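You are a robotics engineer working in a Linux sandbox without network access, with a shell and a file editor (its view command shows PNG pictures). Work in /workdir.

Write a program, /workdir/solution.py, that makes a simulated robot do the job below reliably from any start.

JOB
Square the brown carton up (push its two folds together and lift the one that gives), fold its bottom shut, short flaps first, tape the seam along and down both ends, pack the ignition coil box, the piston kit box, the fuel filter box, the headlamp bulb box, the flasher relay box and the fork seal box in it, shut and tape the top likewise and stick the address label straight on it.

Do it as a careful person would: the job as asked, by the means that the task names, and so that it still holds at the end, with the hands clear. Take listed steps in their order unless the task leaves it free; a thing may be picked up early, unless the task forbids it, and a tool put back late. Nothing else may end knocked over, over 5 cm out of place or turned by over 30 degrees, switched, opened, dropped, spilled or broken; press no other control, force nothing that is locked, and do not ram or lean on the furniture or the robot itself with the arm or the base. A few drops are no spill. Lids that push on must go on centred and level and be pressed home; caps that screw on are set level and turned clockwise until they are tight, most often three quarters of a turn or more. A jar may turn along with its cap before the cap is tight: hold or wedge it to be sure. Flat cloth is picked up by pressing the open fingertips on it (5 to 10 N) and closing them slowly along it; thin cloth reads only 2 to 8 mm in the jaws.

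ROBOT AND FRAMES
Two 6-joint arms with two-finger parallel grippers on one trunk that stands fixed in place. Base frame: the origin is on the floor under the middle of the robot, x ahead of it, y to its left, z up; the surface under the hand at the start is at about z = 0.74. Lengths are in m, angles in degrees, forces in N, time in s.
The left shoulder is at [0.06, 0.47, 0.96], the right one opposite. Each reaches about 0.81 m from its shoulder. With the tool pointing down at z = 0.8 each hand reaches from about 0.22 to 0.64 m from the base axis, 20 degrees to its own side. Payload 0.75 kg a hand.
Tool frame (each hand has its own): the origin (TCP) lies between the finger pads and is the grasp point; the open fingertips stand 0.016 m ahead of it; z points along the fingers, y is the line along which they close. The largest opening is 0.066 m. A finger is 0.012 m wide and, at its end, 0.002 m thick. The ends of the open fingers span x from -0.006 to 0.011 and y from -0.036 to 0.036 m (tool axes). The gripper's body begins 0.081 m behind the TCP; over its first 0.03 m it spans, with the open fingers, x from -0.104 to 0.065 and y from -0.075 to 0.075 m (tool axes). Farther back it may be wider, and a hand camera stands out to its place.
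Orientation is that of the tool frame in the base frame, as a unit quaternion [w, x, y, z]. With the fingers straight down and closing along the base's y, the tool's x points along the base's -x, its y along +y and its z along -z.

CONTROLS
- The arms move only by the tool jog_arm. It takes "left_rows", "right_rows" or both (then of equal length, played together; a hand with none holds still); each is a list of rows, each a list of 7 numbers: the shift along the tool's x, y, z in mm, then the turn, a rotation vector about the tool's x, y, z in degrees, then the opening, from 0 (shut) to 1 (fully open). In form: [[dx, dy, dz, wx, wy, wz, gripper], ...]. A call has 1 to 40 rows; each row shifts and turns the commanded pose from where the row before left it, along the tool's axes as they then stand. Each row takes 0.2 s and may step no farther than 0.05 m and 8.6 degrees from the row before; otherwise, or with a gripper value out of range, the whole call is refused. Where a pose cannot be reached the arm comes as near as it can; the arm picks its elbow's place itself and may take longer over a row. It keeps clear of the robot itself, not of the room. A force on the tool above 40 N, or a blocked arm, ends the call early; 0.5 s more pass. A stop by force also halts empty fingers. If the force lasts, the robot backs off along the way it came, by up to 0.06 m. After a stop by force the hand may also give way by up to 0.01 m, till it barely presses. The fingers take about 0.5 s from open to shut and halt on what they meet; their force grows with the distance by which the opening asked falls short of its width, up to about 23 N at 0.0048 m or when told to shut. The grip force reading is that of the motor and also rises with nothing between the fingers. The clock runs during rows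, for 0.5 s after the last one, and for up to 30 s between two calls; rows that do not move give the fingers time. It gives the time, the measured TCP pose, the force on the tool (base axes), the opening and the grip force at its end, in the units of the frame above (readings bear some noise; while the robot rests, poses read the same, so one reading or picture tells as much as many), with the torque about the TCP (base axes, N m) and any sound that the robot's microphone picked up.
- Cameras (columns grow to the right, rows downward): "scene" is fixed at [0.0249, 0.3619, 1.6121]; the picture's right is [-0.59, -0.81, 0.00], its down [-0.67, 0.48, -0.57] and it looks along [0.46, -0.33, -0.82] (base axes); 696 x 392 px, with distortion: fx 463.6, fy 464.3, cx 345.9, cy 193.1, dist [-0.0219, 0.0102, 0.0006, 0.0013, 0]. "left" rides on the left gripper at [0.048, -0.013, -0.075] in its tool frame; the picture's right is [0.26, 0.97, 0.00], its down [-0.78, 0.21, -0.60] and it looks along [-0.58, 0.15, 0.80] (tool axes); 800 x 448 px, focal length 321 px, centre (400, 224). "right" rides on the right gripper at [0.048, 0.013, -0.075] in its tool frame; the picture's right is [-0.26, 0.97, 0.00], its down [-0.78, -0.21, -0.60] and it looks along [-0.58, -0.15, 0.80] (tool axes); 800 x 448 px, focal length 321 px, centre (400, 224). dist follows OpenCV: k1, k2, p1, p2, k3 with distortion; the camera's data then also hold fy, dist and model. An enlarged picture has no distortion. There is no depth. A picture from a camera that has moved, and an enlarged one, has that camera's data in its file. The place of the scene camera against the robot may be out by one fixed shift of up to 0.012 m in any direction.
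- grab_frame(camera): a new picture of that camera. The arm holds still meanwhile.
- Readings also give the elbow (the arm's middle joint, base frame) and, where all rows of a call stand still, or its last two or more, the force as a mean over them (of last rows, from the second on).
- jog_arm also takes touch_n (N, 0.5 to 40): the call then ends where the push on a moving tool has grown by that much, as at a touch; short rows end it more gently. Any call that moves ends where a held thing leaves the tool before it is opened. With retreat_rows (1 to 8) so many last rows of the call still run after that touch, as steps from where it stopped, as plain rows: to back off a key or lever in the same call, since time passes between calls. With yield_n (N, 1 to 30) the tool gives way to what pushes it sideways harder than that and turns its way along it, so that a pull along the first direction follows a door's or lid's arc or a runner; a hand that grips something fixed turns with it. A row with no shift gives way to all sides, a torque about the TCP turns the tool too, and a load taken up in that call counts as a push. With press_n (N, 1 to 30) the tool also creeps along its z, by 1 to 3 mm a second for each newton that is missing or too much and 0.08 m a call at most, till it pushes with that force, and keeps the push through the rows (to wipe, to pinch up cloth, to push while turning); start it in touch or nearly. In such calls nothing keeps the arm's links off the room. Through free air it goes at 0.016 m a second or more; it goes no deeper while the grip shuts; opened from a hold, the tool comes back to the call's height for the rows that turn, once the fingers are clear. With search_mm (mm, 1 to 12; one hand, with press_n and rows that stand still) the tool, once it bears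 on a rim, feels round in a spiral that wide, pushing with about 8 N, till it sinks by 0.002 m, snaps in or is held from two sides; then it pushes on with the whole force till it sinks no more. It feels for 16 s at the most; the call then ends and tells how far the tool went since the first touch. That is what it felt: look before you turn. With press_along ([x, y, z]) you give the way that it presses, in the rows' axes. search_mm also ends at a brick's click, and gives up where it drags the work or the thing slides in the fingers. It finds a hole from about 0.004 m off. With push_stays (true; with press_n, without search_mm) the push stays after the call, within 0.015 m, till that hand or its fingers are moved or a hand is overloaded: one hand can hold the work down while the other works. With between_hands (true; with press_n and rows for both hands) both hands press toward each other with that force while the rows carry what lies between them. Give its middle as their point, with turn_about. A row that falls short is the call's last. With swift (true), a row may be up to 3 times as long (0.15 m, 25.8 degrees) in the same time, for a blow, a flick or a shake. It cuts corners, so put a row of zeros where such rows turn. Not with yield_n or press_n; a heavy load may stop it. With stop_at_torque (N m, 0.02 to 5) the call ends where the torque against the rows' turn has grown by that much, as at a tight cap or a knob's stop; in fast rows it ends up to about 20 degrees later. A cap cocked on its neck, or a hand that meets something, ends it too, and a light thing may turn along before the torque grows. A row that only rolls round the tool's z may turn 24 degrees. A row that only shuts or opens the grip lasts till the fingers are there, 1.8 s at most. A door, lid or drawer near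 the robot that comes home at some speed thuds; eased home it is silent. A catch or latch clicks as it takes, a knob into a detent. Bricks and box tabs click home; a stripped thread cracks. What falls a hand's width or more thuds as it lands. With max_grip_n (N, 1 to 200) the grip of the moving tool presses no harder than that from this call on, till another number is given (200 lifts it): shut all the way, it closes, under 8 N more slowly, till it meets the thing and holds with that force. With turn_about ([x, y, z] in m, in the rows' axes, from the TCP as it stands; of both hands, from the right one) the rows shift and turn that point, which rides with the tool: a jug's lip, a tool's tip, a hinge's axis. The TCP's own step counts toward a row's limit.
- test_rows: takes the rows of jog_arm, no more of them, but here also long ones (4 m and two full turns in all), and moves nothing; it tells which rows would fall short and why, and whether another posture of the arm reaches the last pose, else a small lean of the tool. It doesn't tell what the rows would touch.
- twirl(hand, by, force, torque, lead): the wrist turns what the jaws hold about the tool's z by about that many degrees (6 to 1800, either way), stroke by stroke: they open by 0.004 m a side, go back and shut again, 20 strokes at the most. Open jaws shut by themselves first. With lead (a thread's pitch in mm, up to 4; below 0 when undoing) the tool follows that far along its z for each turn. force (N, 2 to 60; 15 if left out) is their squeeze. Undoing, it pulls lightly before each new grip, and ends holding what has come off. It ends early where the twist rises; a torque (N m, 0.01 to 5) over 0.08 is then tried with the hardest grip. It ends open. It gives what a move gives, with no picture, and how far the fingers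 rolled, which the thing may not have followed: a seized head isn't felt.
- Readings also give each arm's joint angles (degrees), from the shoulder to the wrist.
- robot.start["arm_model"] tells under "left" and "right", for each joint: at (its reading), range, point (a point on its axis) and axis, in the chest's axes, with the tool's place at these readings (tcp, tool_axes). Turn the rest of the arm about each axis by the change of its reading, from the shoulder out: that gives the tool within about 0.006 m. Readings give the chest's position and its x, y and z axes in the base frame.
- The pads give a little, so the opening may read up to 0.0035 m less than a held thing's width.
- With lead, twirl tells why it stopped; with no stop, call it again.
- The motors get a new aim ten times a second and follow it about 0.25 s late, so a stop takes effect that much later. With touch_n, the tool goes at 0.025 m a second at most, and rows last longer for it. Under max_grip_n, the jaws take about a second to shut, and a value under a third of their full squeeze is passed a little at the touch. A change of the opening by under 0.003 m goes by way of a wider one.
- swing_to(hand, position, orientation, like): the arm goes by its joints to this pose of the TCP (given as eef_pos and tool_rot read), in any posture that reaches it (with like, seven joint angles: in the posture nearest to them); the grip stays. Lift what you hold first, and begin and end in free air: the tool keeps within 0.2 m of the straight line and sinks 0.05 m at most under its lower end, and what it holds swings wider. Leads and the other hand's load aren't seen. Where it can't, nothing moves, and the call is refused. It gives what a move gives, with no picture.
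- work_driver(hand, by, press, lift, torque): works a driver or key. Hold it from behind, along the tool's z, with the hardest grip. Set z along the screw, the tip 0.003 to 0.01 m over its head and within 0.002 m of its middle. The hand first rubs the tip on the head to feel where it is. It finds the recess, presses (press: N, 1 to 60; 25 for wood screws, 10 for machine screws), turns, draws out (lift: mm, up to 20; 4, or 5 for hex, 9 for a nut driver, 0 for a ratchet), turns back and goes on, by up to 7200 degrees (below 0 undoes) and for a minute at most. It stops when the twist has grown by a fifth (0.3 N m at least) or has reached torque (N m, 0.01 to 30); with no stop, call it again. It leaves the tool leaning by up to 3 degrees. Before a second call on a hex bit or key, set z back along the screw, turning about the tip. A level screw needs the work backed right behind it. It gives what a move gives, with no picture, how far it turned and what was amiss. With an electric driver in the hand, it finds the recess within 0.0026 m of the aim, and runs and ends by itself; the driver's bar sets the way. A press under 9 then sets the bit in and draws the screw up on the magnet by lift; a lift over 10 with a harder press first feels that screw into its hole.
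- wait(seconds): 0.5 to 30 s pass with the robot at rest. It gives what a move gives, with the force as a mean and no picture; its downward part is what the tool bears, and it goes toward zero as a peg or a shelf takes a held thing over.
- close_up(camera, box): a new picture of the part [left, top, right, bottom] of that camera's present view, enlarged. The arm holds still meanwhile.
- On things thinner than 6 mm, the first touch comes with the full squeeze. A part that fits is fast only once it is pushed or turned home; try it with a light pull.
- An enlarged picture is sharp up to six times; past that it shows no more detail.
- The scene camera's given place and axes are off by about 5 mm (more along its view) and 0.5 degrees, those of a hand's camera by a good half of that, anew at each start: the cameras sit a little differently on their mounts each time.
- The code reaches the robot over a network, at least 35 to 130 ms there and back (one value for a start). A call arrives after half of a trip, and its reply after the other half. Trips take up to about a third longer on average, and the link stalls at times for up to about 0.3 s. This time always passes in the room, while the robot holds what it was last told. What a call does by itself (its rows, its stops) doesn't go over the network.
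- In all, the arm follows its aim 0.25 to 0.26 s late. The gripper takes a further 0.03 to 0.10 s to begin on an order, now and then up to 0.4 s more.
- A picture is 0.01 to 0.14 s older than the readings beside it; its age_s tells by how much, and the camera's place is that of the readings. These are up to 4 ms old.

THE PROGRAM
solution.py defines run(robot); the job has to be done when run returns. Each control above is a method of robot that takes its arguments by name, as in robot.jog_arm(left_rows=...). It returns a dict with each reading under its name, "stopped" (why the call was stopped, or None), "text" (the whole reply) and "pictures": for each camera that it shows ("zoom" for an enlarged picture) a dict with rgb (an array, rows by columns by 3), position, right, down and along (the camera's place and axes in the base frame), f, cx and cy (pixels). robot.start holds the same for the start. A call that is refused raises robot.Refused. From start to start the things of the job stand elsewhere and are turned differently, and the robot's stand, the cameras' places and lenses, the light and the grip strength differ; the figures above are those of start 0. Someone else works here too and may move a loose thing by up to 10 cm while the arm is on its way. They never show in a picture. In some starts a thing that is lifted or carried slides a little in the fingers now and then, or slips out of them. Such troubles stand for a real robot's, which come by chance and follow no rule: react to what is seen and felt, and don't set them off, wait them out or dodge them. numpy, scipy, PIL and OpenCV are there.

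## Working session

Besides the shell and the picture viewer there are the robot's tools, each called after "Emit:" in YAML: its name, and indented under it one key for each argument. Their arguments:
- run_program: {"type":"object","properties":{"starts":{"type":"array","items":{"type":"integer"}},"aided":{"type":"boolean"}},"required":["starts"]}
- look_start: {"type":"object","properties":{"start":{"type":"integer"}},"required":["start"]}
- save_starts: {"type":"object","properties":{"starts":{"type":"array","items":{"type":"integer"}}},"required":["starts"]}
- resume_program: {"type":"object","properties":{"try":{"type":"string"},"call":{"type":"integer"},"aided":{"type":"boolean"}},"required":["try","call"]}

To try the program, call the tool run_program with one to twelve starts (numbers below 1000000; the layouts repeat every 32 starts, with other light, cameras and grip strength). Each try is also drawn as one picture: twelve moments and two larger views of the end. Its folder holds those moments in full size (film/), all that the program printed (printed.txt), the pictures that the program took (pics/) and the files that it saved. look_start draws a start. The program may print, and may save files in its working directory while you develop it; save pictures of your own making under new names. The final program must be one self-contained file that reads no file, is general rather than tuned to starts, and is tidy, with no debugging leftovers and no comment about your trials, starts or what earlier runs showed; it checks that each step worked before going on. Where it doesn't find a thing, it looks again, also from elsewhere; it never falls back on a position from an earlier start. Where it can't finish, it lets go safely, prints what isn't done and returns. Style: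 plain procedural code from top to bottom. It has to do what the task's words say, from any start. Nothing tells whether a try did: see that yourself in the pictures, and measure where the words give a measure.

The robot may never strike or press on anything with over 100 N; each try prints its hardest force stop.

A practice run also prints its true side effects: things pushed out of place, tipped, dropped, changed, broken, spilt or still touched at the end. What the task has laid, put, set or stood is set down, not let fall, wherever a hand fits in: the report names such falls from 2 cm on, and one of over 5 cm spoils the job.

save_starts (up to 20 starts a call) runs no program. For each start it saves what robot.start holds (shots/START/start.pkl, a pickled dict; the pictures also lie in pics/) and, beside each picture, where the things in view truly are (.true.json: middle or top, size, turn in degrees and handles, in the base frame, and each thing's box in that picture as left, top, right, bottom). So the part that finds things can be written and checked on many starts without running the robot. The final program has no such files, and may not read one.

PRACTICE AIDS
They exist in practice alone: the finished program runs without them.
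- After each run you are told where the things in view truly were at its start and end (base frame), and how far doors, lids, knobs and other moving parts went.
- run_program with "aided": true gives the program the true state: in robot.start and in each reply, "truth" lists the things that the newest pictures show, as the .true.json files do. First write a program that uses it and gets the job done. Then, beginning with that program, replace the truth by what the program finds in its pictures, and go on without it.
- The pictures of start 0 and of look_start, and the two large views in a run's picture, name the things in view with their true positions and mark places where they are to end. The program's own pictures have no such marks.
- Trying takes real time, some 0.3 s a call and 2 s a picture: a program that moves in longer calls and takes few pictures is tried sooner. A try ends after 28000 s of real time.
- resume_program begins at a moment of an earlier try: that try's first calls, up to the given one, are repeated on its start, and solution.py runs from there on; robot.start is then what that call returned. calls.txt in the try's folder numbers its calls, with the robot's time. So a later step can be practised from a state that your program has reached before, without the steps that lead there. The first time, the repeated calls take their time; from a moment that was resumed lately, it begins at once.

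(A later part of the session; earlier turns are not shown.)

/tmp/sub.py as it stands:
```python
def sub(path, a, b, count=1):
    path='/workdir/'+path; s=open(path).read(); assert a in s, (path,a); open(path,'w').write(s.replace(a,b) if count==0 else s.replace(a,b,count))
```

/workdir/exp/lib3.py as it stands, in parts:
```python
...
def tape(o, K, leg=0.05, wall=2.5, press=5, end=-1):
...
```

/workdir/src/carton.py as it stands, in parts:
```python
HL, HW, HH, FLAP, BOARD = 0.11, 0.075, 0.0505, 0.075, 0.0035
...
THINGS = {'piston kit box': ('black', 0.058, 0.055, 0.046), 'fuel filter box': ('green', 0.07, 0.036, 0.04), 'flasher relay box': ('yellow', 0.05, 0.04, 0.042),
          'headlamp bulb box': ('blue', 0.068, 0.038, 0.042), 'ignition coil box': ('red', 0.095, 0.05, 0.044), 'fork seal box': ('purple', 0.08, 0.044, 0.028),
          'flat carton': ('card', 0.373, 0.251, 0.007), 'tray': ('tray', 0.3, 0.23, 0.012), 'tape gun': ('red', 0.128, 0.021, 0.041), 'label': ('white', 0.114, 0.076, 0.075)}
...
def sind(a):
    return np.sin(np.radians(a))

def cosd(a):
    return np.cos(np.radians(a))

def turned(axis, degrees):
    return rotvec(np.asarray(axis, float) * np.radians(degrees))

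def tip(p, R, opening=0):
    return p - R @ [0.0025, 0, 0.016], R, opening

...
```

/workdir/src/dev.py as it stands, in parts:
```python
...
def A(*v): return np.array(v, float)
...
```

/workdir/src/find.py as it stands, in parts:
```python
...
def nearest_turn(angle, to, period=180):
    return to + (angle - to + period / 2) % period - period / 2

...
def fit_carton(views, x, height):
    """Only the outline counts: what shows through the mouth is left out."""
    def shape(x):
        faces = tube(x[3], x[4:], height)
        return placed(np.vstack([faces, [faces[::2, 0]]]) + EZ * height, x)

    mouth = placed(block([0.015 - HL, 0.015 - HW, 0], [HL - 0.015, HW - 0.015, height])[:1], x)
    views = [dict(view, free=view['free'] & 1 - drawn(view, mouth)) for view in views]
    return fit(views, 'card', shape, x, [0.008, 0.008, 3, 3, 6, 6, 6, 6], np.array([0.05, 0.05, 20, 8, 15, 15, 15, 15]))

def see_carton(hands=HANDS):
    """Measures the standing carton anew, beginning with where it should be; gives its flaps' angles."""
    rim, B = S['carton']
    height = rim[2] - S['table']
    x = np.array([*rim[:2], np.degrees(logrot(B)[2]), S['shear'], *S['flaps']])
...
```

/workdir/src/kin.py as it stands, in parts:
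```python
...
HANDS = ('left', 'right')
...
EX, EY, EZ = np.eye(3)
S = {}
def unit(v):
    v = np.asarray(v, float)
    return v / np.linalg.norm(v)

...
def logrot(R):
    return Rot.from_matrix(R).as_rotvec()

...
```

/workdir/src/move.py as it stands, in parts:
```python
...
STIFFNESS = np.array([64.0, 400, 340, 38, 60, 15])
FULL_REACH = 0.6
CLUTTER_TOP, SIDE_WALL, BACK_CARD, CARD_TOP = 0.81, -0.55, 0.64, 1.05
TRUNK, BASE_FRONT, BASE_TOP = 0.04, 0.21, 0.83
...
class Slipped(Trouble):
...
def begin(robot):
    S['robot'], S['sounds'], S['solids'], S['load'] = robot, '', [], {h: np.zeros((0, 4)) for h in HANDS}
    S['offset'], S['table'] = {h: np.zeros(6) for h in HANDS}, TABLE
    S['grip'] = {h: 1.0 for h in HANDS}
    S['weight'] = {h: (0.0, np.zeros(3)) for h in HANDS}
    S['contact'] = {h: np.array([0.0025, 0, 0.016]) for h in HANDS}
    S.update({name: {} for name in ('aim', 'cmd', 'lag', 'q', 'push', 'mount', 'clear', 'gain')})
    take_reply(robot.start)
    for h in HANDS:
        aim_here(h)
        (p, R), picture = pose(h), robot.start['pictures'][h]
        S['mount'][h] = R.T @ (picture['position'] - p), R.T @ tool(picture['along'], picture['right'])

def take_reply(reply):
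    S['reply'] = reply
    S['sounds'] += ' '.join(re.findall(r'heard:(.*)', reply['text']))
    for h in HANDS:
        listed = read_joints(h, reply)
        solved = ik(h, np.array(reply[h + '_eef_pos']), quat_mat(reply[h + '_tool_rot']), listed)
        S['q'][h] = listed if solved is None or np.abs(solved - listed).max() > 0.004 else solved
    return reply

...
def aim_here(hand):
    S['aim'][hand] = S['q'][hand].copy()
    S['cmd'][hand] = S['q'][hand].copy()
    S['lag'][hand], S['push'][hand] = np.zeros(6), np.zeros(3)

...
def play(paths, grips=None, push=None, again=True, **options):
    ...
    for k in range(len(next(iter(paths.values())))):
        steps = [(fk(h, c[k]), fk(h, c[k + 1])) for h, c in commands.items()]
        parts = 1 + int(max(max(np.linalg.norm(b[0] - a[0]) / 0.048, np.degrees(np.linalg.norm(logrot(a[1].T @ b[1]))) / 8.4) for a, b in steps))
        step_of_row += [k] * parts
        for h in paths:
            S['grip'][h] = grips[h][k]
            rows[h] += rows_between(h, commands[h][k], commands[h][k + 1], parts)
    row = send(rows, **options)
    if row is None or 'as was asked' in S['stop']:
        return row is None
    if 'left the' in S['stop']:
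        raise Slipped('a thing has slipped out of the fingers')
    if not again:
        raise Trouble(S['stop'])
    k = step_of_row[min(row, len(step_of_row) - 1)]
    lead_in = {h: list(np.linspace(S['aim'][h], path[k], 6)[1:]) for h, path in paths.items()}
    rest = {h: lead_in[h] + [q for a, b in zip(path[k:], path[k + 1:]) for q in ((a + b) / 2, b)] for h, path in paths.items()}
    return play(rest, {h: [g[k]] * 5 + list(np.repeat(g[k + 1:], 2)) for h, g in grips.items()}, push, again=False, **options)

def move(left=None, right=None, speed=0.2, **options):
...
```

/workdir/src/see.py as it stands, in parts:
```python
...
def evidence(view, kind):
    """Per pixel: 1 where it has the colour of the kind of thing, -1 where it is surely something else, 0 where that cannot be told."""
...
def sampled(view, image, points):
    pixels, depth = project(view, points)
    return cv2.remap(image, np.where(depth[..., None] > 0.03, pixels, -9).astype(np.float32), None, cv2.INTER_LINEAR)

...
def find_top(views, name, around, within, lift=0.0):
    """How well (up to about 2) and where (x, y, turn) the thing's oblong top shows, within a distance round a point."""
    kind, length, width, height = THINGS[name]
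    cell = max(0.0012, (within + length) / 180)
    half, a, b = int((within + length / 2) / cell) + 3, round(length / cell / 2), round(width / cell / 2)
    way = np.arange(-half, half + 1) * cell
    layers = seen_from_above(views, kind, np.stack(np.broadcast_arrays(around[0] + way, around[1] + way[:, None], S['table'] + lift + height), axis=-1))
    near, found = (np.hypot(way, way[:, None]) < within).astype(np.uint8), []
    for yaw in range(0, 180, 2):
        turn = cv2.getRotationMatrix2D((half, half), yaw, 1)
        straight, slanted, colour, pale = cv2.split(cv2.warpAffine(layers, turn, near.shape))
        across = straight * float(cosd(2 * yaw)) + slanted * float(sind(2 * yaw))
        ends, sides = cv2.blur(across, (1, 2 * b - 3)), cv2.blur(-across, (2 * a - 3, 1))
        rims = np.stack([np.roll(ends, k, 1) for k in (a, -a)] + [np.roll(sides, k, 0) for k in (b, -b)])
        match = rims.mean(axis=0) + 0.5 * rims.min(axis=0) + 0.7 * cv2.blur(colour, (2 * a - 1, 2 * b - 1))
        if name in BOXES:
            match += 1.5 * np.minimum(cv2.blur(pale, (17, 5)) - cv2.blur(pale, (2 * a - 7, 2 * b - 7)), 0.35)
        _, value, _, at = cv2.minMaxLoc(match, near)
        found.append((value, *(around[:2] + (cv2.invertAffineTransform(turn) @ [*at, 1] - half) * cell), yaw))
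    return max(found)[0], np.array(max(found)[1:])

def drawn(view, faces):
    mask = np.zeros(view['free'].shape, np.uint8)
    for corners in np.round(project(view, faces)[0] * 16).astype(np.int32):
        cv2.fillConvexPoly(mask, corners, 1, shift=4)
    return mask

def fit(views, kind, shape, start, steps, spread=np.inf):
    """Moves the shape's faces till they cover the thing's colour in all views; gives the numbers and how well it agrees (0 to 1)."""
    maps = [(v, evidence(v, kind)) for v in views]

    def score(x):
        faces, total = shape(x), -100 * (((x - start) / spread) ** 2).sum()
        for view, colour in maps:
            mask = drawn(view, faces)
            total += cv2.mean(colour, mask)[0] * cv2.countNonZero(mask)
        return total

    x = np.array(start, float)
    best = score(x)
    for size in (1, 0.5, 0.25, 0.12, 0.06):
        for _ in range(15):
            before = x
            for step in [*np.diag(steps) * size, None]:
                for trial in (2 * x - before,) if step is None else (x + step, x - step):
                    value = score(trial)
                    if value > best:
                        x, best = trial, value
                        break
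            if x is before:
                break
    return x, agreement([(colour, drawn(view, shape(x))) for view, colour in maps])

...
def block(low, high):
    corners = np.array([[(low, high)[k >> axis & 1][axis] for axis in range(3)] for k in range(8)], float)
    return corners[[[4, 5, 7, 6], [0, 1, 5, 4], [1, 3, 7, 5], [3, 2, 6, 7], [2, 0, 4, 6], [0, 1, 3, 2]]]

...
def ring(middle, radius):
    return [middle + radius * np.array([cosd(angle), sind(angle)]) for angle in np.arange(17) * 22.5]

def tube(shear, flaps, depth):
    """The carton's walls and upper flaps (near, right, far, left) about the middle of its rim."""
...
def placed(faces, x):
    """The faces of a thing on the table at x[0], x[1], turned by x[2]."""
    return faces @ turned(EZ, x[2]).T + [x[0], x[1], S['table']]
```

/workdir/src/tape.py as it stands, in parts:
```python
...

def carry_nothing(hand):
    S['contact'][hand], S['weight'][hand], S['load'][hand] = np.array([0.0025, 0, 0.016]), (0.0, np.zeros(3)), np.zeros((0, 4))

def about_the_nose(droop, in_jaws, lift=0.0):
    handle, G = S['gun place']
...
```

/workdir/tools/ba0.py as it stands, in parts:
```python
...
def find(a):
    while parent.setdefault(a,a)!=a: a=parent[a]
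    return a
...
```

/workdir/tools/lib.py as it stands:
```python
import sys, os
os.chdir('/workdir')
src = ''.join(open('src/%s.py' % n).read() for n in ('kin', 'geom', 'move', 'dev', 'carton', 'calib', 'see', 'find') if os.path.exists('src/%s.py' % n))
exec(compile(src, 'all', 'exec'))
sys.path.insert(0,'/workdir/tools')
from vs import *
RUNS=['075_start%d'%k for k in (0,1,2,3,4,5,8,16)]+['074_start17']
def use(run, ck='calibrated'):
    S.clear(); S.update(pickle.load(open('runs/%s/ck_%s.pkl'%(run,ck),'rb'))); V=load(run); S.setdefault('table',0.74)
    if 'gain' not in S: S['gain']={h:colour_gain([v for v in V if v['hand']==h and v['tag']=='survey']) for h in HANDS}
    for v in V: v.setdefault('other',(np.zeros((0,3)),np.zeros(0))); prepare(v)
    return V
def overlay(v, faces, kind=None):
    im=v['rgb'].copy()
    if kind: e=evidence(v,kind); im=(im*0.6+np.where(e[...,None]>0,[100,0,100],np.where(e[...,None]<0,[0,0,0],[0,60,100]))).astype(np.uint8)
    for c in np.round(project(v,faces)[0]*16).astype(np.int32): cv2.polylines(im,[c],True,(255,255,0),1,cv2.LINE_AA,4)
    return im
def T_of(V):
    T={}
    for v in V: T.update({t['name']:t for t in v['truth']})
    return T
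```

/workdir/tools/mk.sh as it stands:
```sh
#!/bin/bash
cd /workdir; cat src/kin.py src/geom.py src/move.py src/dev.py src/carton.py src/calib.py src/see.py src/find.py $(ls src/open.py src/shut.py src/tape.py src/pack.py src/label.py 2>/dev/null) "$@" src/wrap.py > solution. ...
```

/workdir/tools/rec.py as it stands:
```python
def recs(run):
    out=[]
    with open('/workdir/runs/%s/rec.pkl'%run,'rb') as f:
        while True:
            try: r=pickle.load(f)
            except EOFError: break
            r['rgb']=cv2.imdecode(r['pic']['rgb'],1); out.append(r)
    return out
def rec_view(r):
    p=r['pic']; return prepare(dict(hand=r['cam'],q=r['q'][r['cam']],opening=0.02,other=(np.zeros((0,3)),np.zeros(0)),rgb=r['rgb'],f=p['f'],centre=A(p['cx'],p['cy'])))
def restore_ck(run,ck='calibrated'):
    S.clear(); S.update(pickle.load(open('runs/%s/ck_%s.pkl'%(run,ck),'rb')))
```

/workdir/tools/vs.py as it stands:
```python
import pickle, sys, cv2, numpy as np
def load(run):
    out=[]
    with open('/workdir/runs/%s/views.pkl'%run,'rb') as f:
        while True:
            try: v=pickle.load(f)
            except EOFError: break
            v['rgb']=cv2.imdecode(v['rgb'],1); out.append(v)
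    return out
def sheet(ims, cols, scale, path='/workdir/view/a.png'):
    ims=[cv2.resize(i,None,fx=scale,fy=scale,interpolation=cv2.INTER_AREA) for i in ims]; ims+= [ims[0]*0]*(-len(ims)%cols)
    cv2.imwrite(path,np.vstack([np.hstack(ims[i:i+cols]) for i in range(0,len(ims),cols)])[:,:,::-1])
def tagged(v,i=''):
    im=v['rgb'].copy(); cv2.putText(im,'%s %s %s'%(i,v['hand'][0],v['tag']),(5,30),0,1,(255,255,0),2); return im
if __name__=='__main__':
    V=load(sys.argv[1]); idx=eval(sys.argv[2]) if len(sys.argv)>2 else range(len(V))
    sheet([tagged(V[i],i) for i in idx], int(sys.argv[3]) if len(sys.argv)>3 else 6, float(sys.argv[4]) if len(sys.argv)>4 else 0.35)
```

View /workdir/view/a.png

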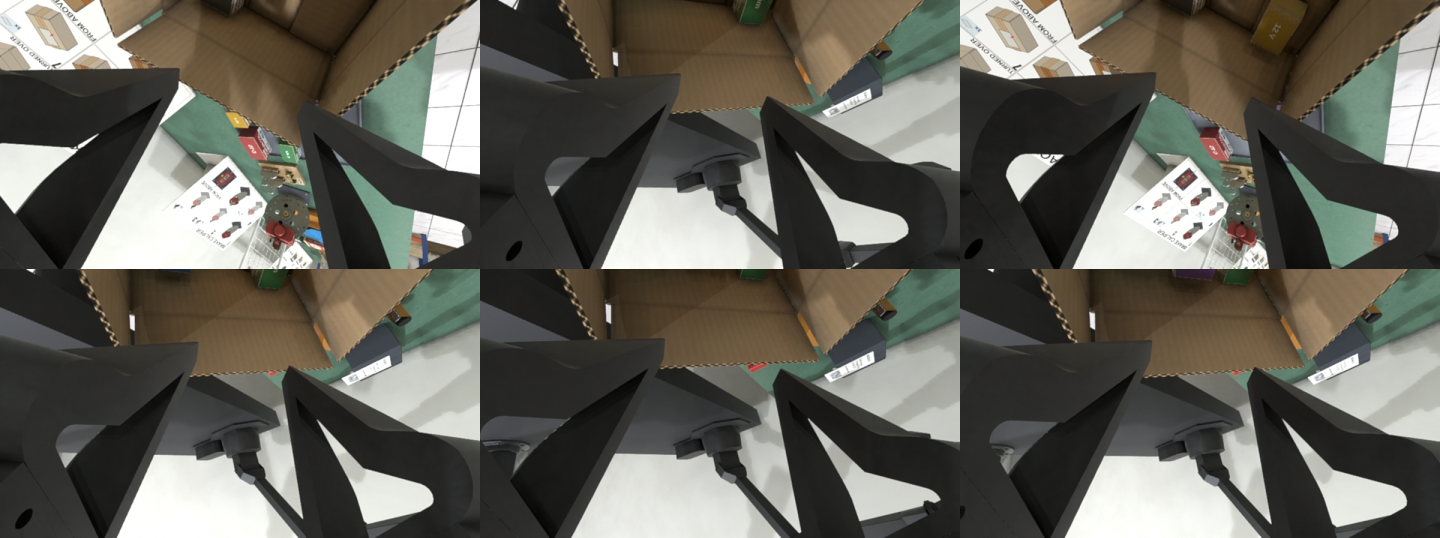

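```bash
cd /workdir && python3 - <<'E'
exec(open('tools/lib.py').read()); exec(open('tools/rec.py').read())
ims=[]
for run in ('081_start3','081_start6','081_start18'):
    R=recs(run); ims+=[r['rgb'] for r in R if r['tag'] in ('before','pinched','lifted','down','left')]
sheet(ims,5,0.4)
E
grep -A1 -hE '^[0-9]+ (pinched|lifted r|down r|left r)' runs/081_start{3,6,12,18}/log.txt | grep address | cut -c1-150; for s in 3 6 12 18; do grep -h 'address\|locate label' runs/081_start$s/log.txt | sed -n '1p;$p' | cut -c1-150; tail -1 runs/081_start$s/log.txt | cut -c1-150; done
```

```text
1176    address label {'centre': [0.416, -0.481, 0.82], 'yaw': -84.0, 'tilt': 0, 'foot_top_z': [0.815, 0.825]}
1180    address label {'centre': [0.38, -0.483, 0.908], 'yaw': -83.0, 'tilt': 45, 'foot_top_z': [0.869, 0.947]}
1204    address label {'centre': [0.37, -0.074, 0.857], 'yaw': -127.0, 'tilt': 0, 'foot_top_z': [0.845, 0.87]}
1209    address label {'centre': [0.366, -0.072, 0.845], 'yaw': -127.0, 'tilt': 0, 'foot_top_z': [0.845, 0.845]}
1167    address label {'centre': [0.496, -0.467, 0.821], 'yaw': -81.0, 'tilt': 0, 'foot_top_z': [0.815, 0.826]}
1170    address label {'centre': [0.458, -0.473, 0.904], 'yaw': -81.0, 'tilt': 48, 'foot_top_z': [0.864, 0.944]}
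1193    address label {'centre': [0.369, -0.075, 0.857], 'yaw': -126.0, 'tilt': 0, 'foot_top_z': [0.845, 0.87]}
1198    address label {'centre': [0.366, -0.072, 0.845], 'yaw': -126.0, 'tilt': 0, 'foot_top_z': [0.845, 0.846]}
1196    address label {'centre': [0.487, -0.515, 0.821], 'yaw': -90.0, 'tilt': 0, 'foot_top_z': [0.815, 0.826]}
1200    address label {'centre': [0.45, -0.514, 0.905], 'yaw': -90.0, 'tilt': 45, 'foot_top_z': [0.866, 0.944]}
1222    address label {'centre': [0.37, -0.067, 0.857], 'yaw': -125.0, 'tilt': 2, 'foot_top_z': [0.845, 0.87]}
1227    address label {'centre': [0.368, -0.065, 0.846], 'yaw': -125.0, 'tilt': 2, 'foot_top_z': [0.845, 0.847]}
1190    address label {'centre': [0.435, -0.483, 0.818], 'yaw': -72.0, 'tilt': 0, 'foot_top_z': [0.815, 0.82]}
1194    address label {'centre': [0.402, -0.493, 0.9], 'yaw': -73.0, 'tilt': 46, 'foot_top_z': [0.861, 0.94]}
1211    address label {'centre': [0.368, -0.075, 0.857], 'yaw': -128.0, 'tilt': 1, 'foot_top_z': [0.845, 0.87]}
1216    address label {'centre': [0.365, -0.073, 0.846], 'yaw': -128.0, 'tilt': 1, 'foot_top_z': [0.845, 0.846]}
1164 locate label 2.1 0.9 (-1,1,0.1)
1237    address label {'centre': [0.366, -0.072, 0.845], 'yaw': -127.0, 'tilt': 0, 'foot_top_z': [0.845, 0.845]}
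1248 carton 0.87 [  0.394  -0.05  142.89   -3.3    93.06   92.28   89.28   89.64 ] off (2,0,-1.1) shear 3 lt89 ft90 bt90 rt89 fb90
1154 locate label 1.97 0.93 (4,1,0.4)
1226    address label {'centre': [0.366, -0.072, 0.845], 'yaw': -126.0, 'tilt': 0, 'foot_top_z': [0.845, 0.845]}
1238 carton 0.91 [  0.39   -0.048 144.42   -2.49   92.64   90.     89.64   92.22 ] off (2,3,-0.6) shear 2 lt89 ft90 bt90 rt90
1183 locate label 2.12 0.95 (-4,-5,-0.8)
1256    address label {'centre': [0.368, -0.065, 0.845], 'yaw': -125.0, 'tilt': 0, 'foot_top_z': [0.845, 0.845]}
1266 carton 0.9 [  0.393  -0.05  143.82   -3.09   93.     91.14   90.     91.14 ] off (3,-4,-1.2) shear 2 lt89 ft90 bt90 rt89
1179 locate label 2.07 0.88 (2,1,-0.3)
1245    address label {'centre': [0.365, -0.073, 0.845], 'yaw': -128.0, 'tilt': 0, 'foot_top_z': [0.845, 0.845]}
1257 carton 0.89 [  0.392  -0.05  142.83   -3.33   94.5    91.14   90.     93.06 ] off (3,2,-0.2) shear 2 lt89 ft90 bt89 rt89
```

View /workdir/view/a.png

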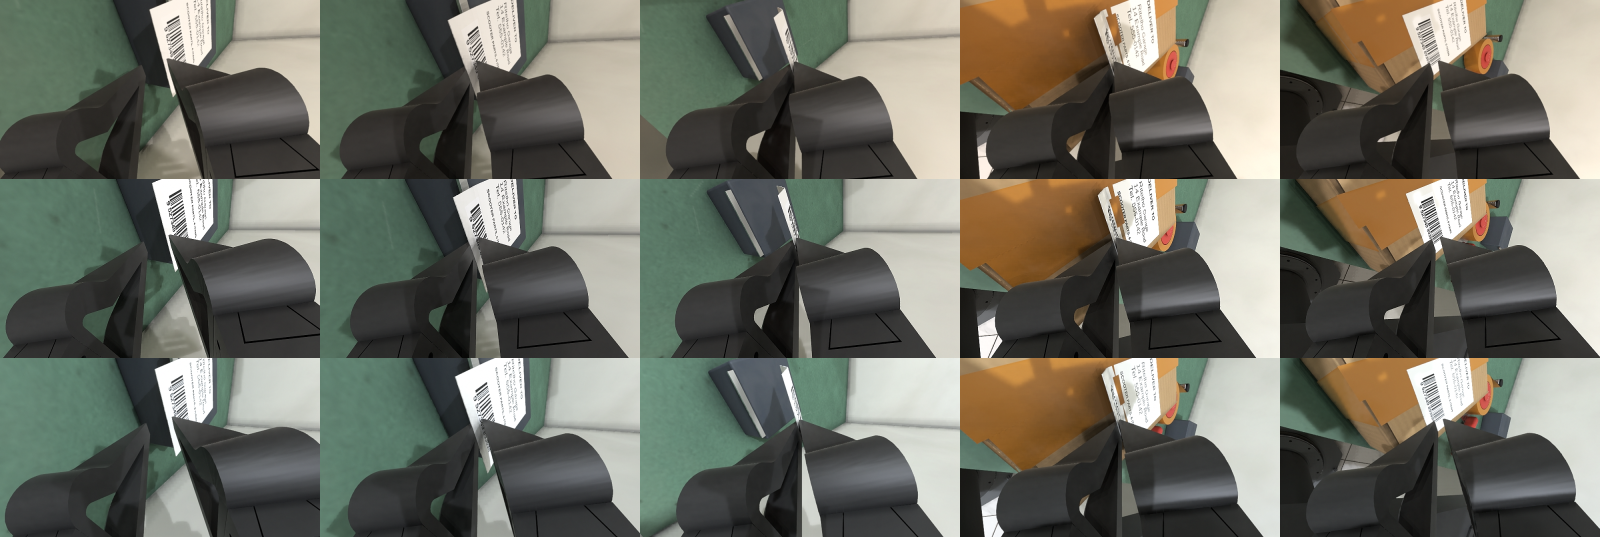

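```bash
cd /workdir && cat > tools/walls.py <<'E'
exec(open('tools/lib.py').read())
def wall(v,carton,s,px=1.5):
    rim,B=carton; n,z=np.meshgrid(np.linspace(-0.085,0.085,int(170*px))*s,np.linspace(0.01,-0.11,int(120*px)))
    g=rim+np.stack([0*n+s*(HL+BOARD),n,z],-1)@B.T
    return sampled(v,v['rgb'],g),sampled(v,v['hsv'][1],g)
if __name__=='__main__':
  ims=[]
  for run in sys.argv[1:]:
    V=[v for v in use(run,'taped1') if v['tag']=='carton']
    for lo,hi in ((880,1010),(1100,2000)):
      for s in (1,-1):
        c=[v for v in V if lo<v['t']<hi]
        v=max(c,key=lambda v:unit(v['place'][0]-v['carton'][0])@v['carton'][1][:,0]*s+v['t']*1e-5)
        im,sat=wall(v,v['carton'],s); ims+=[im]
  sheet(ims,4,1)
E
python3 tools/walls.py 081_start3 081_start6 081_start12 081_start18; grep -h ' carton ' runs/081_start6/log.txt | grep -v locate | cut -c1-150
```

```text
299 carton 0.97 [  0.39   -0.048 145.98    0.15   -1.2    -0.36    1.14   -3.12 ] off (2,2,-0.0) shear 1 
329 carton 0.96 [  0.39  -0.05 146.73   0.15  70.     0.78   0.    -2.28] off (2,2,-0.3) shear 2 rb73
361 carton 0.97 [  0.392  -0.056 146.16    0.9    70.      0.     70.     -0.78 ] off (3,3,-0.8) shear 2 rb73 lb75
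418 carton 0.98 [  0.392  -0.055 146.73    0.51   90.     90.     90.78   90.   ] off (2,3,-0.3) shear 2 rb90 fb90 bb90 lb90
539 carton 0.96 [  0.389  -0.056 147.87    1.62   88.5    85.86   89.88   90.   ] off (3,4,-1.1) shear 2 rb90 fb90 bb90 lb90
583 carton 0.94 [  0.381   0.025 133.64   -5.46    0.      0.      1.08    1.08 ] off (0,4,-0.4) shear 2 lt1
590 carton 0.97 [  0.381   0.028 134.21   -4.71    4.14    4.86   -1.14    3.   ] off (0,6,0.2) shear 2 lt1
632 carton 0.97 [  0.382   0.027 134.39   -4.71    3.78    5.34   -1.14    2.22 ] off (1,5,1.4) shear 2 lt1 lb89
683 carton 0.95 [  0.383   0.027 134.03   -3.6     4.5     6.36   -2.64    2.28 ] off (1,7,0.0) shear 2 lt1 bt-1 lb89
735 carton 0.95 [  0.383   0.027 134.03   -4.35    4.5     4.14   -1.5     2.64 ] off (1,7,0.0) shear 2 lt1 bt-1 lb89
780 carton 0.96 [  0.383   0.027 134.03   -4.35    3.72    3.36   -1.56    2.64 ] off (1,7,0.0) shear 2 lt1 bt-1 lb89
827 carton 0.96 [  0.383   0.027 134.03   -4.17    3.72    4.86   -2.28    3.   ] off (1,7,0.0) shear 2 lt1 bt-1 lb89
873 carton 0.95 [  0.383   0.021 133.46   -3.6    -0.36   -0.36    1.5     0.36 ] off (1,1,-0.5) shear 2 lt1 bt-1 lb89
901 carton 0.97 [  0.389  -0.047 147.     -2.1     1.14   -2.28    1.14    1.92 ] off (3,3,0.0) shear 2 lt1
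905 carton 0.98 [  0.389  -0.046 146.64   -2.82    1.86   -2.22    0.78    2.28 ] off (3,4,-0.4) shear 2 lt1
936 carton 0.98 [  0.39   -0.047 145.89   -3.21   70.     -1.14    0.72    1.92 ] off (3,2,-0.1) shear 2 lt72 lb89
969 carton 0.96 [  0.39   -0.048 144.39   -3.6    70.     -1.5    70.      2.28 ] off (1,5,-0.6) shear 2 lt72 rt74 lb89
1024 carton 0.96 [  0.39   -0.049 144.39   -3.6    94.92   93.72   90.     93.72 ] off (2,3,-0.6) shear 2 lt90 ft90 bt90 lb89 fb90 rt90 rb89
1145 carton 0.96 [  0.39   -0.048 144.03   -2.85   93.     88.56   87.42   91.5  ] off (2,4,-1.0) shear 2 lt90 ft90 bt90 rt90
1238 carton 0.91 [  0.39   -0.048 144.42   -2.49   92.64   90.     89.64   92.22 ] off (2,3,-0.6) shear 2 lt89 ft90 bt90 rt90
```

View /workdir/view/a.png

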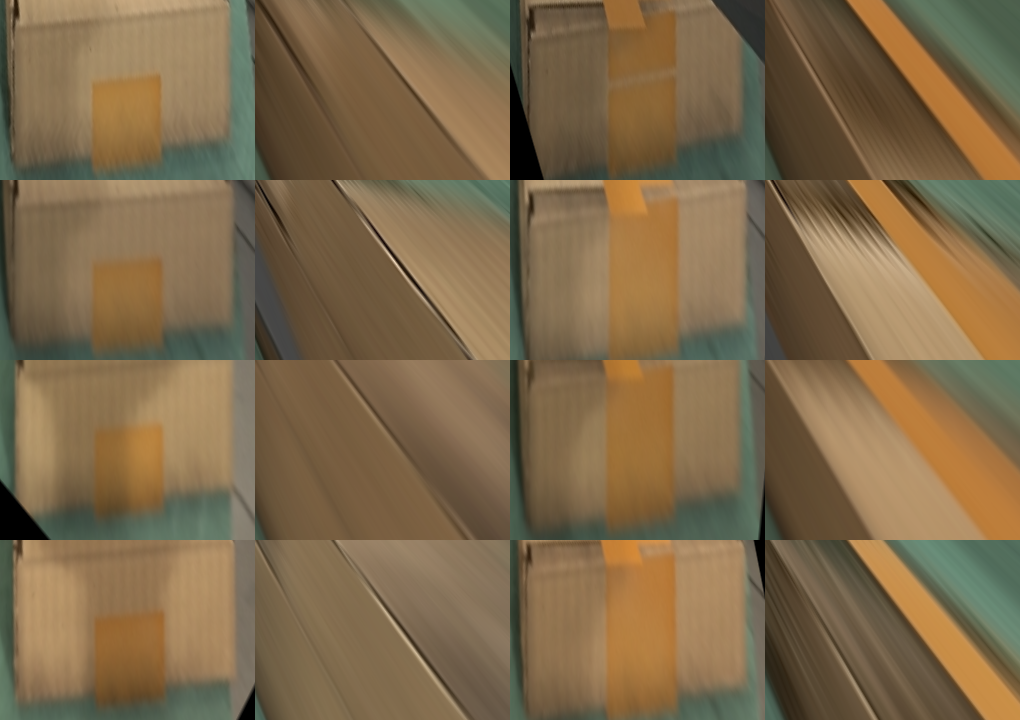

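```bash
cd /workdir && python3 - <<'E'
exec(open('tools/lib.py').read())
S['table']=0.74
def line(a,b): return np.linspace(a,b,16)
for s,flat,tray,gun in ((2,(0.446,0.015,173),(0.491,0.288,-4),(0.435,-0.261,12)),(16,(0.471,-0.005,2),(0.473,0.291,-2),(0.45,-0.316,1))):
    g=A(gun[0]-0.087*cosd(gun[2])+0.018*sind(gun[2]),gun[1]-0.087*sind(gun[2])-0.018*cosd(gun[2]),gun[2])
    pts=np.vstack([placed(np.vstack([line([-0.15,-0.115,0],[0.15,-0.115,0]),line([-0.15,-0.115,0],[-0.15,0.115,0])]),A(*tray)),
       placed(np.vstack([line([-0.065,0.01,0],[0.25,0.01,0]),np.insert(ring([0.124,0.025],0.054),2,0,1)]),g), line([0.64,-0.25,0],[0.64,0.25,0]),line([0.15,-0.3,0],[0.15,0.3,0])])
    room=lambda x,y,a:(np.abs(((pts-[x,y,0])@turned(EZ,a))[:,:2])-[0.1865,0.1255]).max(axis=1).min()
    end=nearest_turn(-91,flat[2],360)
    for xmin in (0.33,0.36,0.38):
      best=max((min(room(x,y,a) for a in np.linspace(flat[2],end,13)),x,y) for x in np.arange(xmin,0.46,0.005) for y in np.arange(-0.1,0.03,0.005))
      print(s,np.round(best,3),[round(room(best[1],best[2],a)*1e3) for a in np.linspace(flat[2],end,13)],'final',[round(room(0.486,y,-91)*1e3) for y in (-0.05,-0.025,-0.01)])
E
```

```text
2 [-0.014  0.35  -0.025] [3, 11, -2, -8, -7, -12, -13, -8, -11, -4, 0, -10, -14] final [-43, -18, -9]
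2 [-0.017  0.375 -0.02 ] [22, 36, 23, 17, 2, -4, -14, -12, -15, -12, -13, -17, -15] final [-43, -18, -9]
2 [-0.02   0.38  -0.015] [27, 41, 24, 13, -3, -6, -16, -19, -16, -18, -14, -20, -10] final [-43, -18, -9]
16 [ 0.005  0.38  -0.05 ] [38, 29, 16, 10, 5, 7, 10, 8, 5, 10, 13, 23, 16] final [18, 12, -3]
16 [ 0.005  0.38  -0.05 ] [38, 29, 16, 10, 5, 7, 10, 8, 5, 10, 13, 23, 16] final [18, 12, -3]
16 [ 0.005  0.38  -0.05 ] [38, 29, 16, 10, 5, 7, 10, 8, 5, 10, 13, 23, 16] final [18, 12, -3]
```

```bash
cd /workdir && cp -r src src_081 && cat tools/sub.py && grep -h ' pinch \| down l\|light grip' runs/081_start{3,6,12}/log.txt | cut -c1-110 | grep -v '^6\|^7\|^8' | head -12; python3 - <<'E'
exec(open('tools/sub.py').read())
# ---- move.py: notice a thing lost between calls
sub('src/move.py', "    S['contact'] = {h: np.array([0.0025, 0, 0.016]) for h in HANDS}\n", "")
sub('src/move.py', "    S['weight'] = {h: (0.0, np.zeros(3)) for h in HANDS}\n", "")
sub('src/move.py', "S['robot'], S['sounds'], S['solids'], S['load'] = robot, '', [], {h: np.zeros((0, 4)) for h in HANDS}", "S['robot'], S['sounds'], S['solids'], S['size'] = robot, '', [], dict(THINGS)")
sub('src/move.py', "('aim', 'cmd', 'lag', 'q', 'push', 'mount', 'clear', 'gain')", "('aim', 'cmd', 'lag', 'q', 'push', 'mount', 'clear', 'gain', 'contact', 'weight', 'load', 'held')")
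sub('src/move.py', "        aim_here(h)\n        (p, R), picture", "        aim_here(h)\n        carry_nothing(h)\n        (p, R), picture")
sub('src/move.py', "def take_reply(reply):", '''def carry_nothing(hand):
    S['contact'][hand], S['weight'][hand], S['load'][hand], S['held'][hand] = FINGERTIP, (0.0, np.zeros(3)), np.zeros((0, 4)), None

def take_reply(reply):''')
sub('src/move.py', "FULL_REACH = 0.6\n", "FULL_REACH, FINGERTIP = 0.6, np.array([0.0025, 0, 0.016])\n")
sub('src/move.py', """    if row is None or 'as was asked' in S['stop']:
        return row is None
    if 'left the' in S['stop']:
        raise Slipped('a thing has slipped out of the fingers')
""", """    for h, name in S['held'].items():
        if name and S['reply'][h + '_grip_width'] < S['size'][name][2] - 0.008:
            raise Slipped('the %s has slipped out of the fingers' % name)
    if row is None or 'as was asked' in S['stop']:
        return row is None
    if 'left the' in S['stop']:
        raise Slipped('a thing has slipped out of the fingers')
""")
sub('src/carton.py', "    return p - R @ [0.0025, 0, 0.016], R, opening", "    return p - R @ FINGERTIP, R, opening")
sub('src/tape.py', '''def carry_nothing(hand):
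    S['contact'][hand], S['weight'][hand], S['load'][hand] = np.array([0.0025, 0, 0.016]), (0.0, np.zeros(3)), np.zeros((0, 4))

''', '')
sub('src/see.py', "kind, length, width, height = THINGS[name]", "kind, length, width, height = S['size'][name]")
sub('src/see.py', """def fit(views, kind, shape, start, steps, spread=np.inf):""", '''def cover(maps, faces):
    masks = [drawn(view, faces) for view, _ in maps]
    return sum(cv2.mean(colour, mask)[0] * cv2.countNonZero(mask) for (_, colour), mask in zip(maps, masks))

def fit(views, kind, shape, start, steps, spread=np.inf):''')
sub('src/see.py', """        faces, total = shape(x), -100 * (((x - start) / spread) ** 2).sum()
        for view, colour in maps:
            mask = drawn(view, faces)
            total += cv2.mean(colour, mask)[0] * cv2.countNonZero(mask)
        return total
""", """        return cover(maps, shape(x)) - 100 * (((x - start) / spread) ** 2).sum()
""")
sub('src/find.py', """    views = [dict(view, free=view['free'] & 1 - drawn(view, mouth)) for view in views]
""", """    views = [dict(view, free=view['free'] & 1 - drawn(view, mouth)) for view in views]
    maps = [(view, evidence(view, 'card')) for view in views]
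    for k in range(4, 8):
        upright = x * (np.arange(8) != k)
        if x[k] > 45 and cover(maps, shape(upright)) > cover(maps, shape(x)) + 1000:
            x = upright
""")
E
python3 - <<'E'
import os; os.chdir('/workdir')
exec(open('tools/lib.py').read())
# would an unfolded flap be noticed, and a folded one never be taken for upright?
for run in ('081_start3','081_start6','081_start12','081_start18'):
    V=[v for v in use(run,'taped1') if v['tag']=='carton']; out=[]
    for a,b in list(zip(V[::2],V[1::2]))[1:]:
        T={t['name']:t for t in b['truth']+a['truth']}
        if b['carton'] is None: continue
        rim,B=b['carton']; height=rim[2]-S['table']; t=b['t']
        if 540<t<900: continue
        def shape(x):
            faces = tube(x[3], x[4:], height); return placed(np.vstack([faces, [faces[::2, 0]]]) + EZ * height, x)
        x=A(*rim[:2],np.degrees(logrot(B)[2]),0,70,0,70,0)
        mouth = placed(block([0.015 - HL, 0.015 - HW, 0], [HL - 0.015, HW - 0.015, height])[:1], x)
        maps=[(v,evidence(v,'card')) for v in [dict(v, free=v['free'] & 1 - drawn(v, mouth)) for v in (a,b)]]
        out.append('%d:%s'%(t,[int(cover(maps,shape(x*(np.arange(8)!=k)))-cover(maps,shape(x))) for k in (4,6)]))
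    print(run,*out)
E
```

```text
def sub(path, a, b, count=1):
    path='/workdir/'+path; s=open(path).read(); assert a in s, (path,a); open(path,'w').write(s.replace(a,b) if count==0 else s.replace(a,b,count))
212 felt down left 0.4
277 pinch l e[0 -1 4] F[2 -2 -5] w66 r e[2 0 0] F[-1 -1 0] w2 ([0.5, 0.047, 0.742], -91.0, 0) rb1 rw89
285 down l e[0 -1 5] F[3 -2 -5] w66 r e[-2 2 2] F[0 -1 -2] w2 ([0.435, 0.013, 0.866], 146.0, 90) rb1 rw88
383 shorts down l e[-1 0 0] F[0 0 -2] w0 r e[-2 0 -3] F[0 -1 -3] w60 ([0.434, 0.002, 0.866], 150.0, 90) rb89 l
444 light grip l e[-1 1 0] F[1 -2 -22] w40 r e[-3 1 -2] F[-1 -2 8] w22 ([0.435, 0.006, 0.866], 150.0, 90) rb90
987 shorts down l e[1 1 -3] F[1 -2 0] w0 r e[-2 -2 -3] F[-2 -3 -1] w60 ([0.438, 0.014, 0.792], -36.0, 90) lt93
1047 light grip l e[-2 4 -3] F[2 -4 -22] w40 r e[-2 -1 -1] F[-1 0 4] w22 ([0.435, 0.014, 0.792], -36.0, 90) lt
214 felt down left -0.5
280 pinch l e[1 1 5] F[3 -3 -7] w66 r e[-1 1 1] F[0 0 -1] w2 ([0.493, 0.064, 0.742], -89.0, 0) bb1 rw90
288 down l e[1 1 7] F[4 -3 -9] w66 r e[-2 4 5] F[0 -1 -6] w2 ([0.432, 0.015, 0.866], 146.0, 90) rw89
372 shorts down l e[-1 0 2] F[0 0 -2] w0 r e[-2 -1 -2] F[0 0 -3] w60 ([0.434, 0.004, 0.866], 147.0, 90) rb91 l
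433 light grip l e[0 4 -1] F[4 -8 -25] w40 r e[-1 -2 -3] F[-2 0 8] w22 ([0.434, 0.005, 0.866], 147.0, 90) rb90
081_start3 296:[3381, 4618] 339:[-1807, 6002] 371:[-3274, -3663] 427:[-2127, -230] 908:[247, 4062] 912:[193, 4007] 942:[-1576, 4888] 975:[-3300, -4271] 1031:[-2409, 0] 1154:[-901, -3824] 1247:[-3614, -3209]
081_start6 298:[3579, 4192] 328:[-1554, 5839] 360:[-3336, -3230] 418:[-2595, -110] 539:[-974, -3518] 901:[573, 3394] 905:[541, 3772] 936:[-1820, 3865] 968:[-3366, -2907] 1023:[-2466, -4] 1144:[-1127, -2274] 1237:[-3763, -2956]
081_start12 301:[1916, 5846] 345:[-1893, 6131] 377:[-1917, -4298] 433:[-2277, -261] 924:[3094, 4327] 928:[2863, 4175] 959:[-1891, 4646] 993:[-3512, -4111] 1049:[-2511, 0] 1173:[-1174, -3296] 1266:[-3712, -2923]
081_start18 307:[3225, 3995] 338:[-1770, 5360] 371:[-1517, -3983] 429:[-2121, -229] 922:[1293, 3645] 926:[1255, 3524] 957:[-3154, 4024] 991:[-3363, -3104] 1048:[-2609, 0] 1169:[-1732, -2235] 1256:[-3726, -3128]
```

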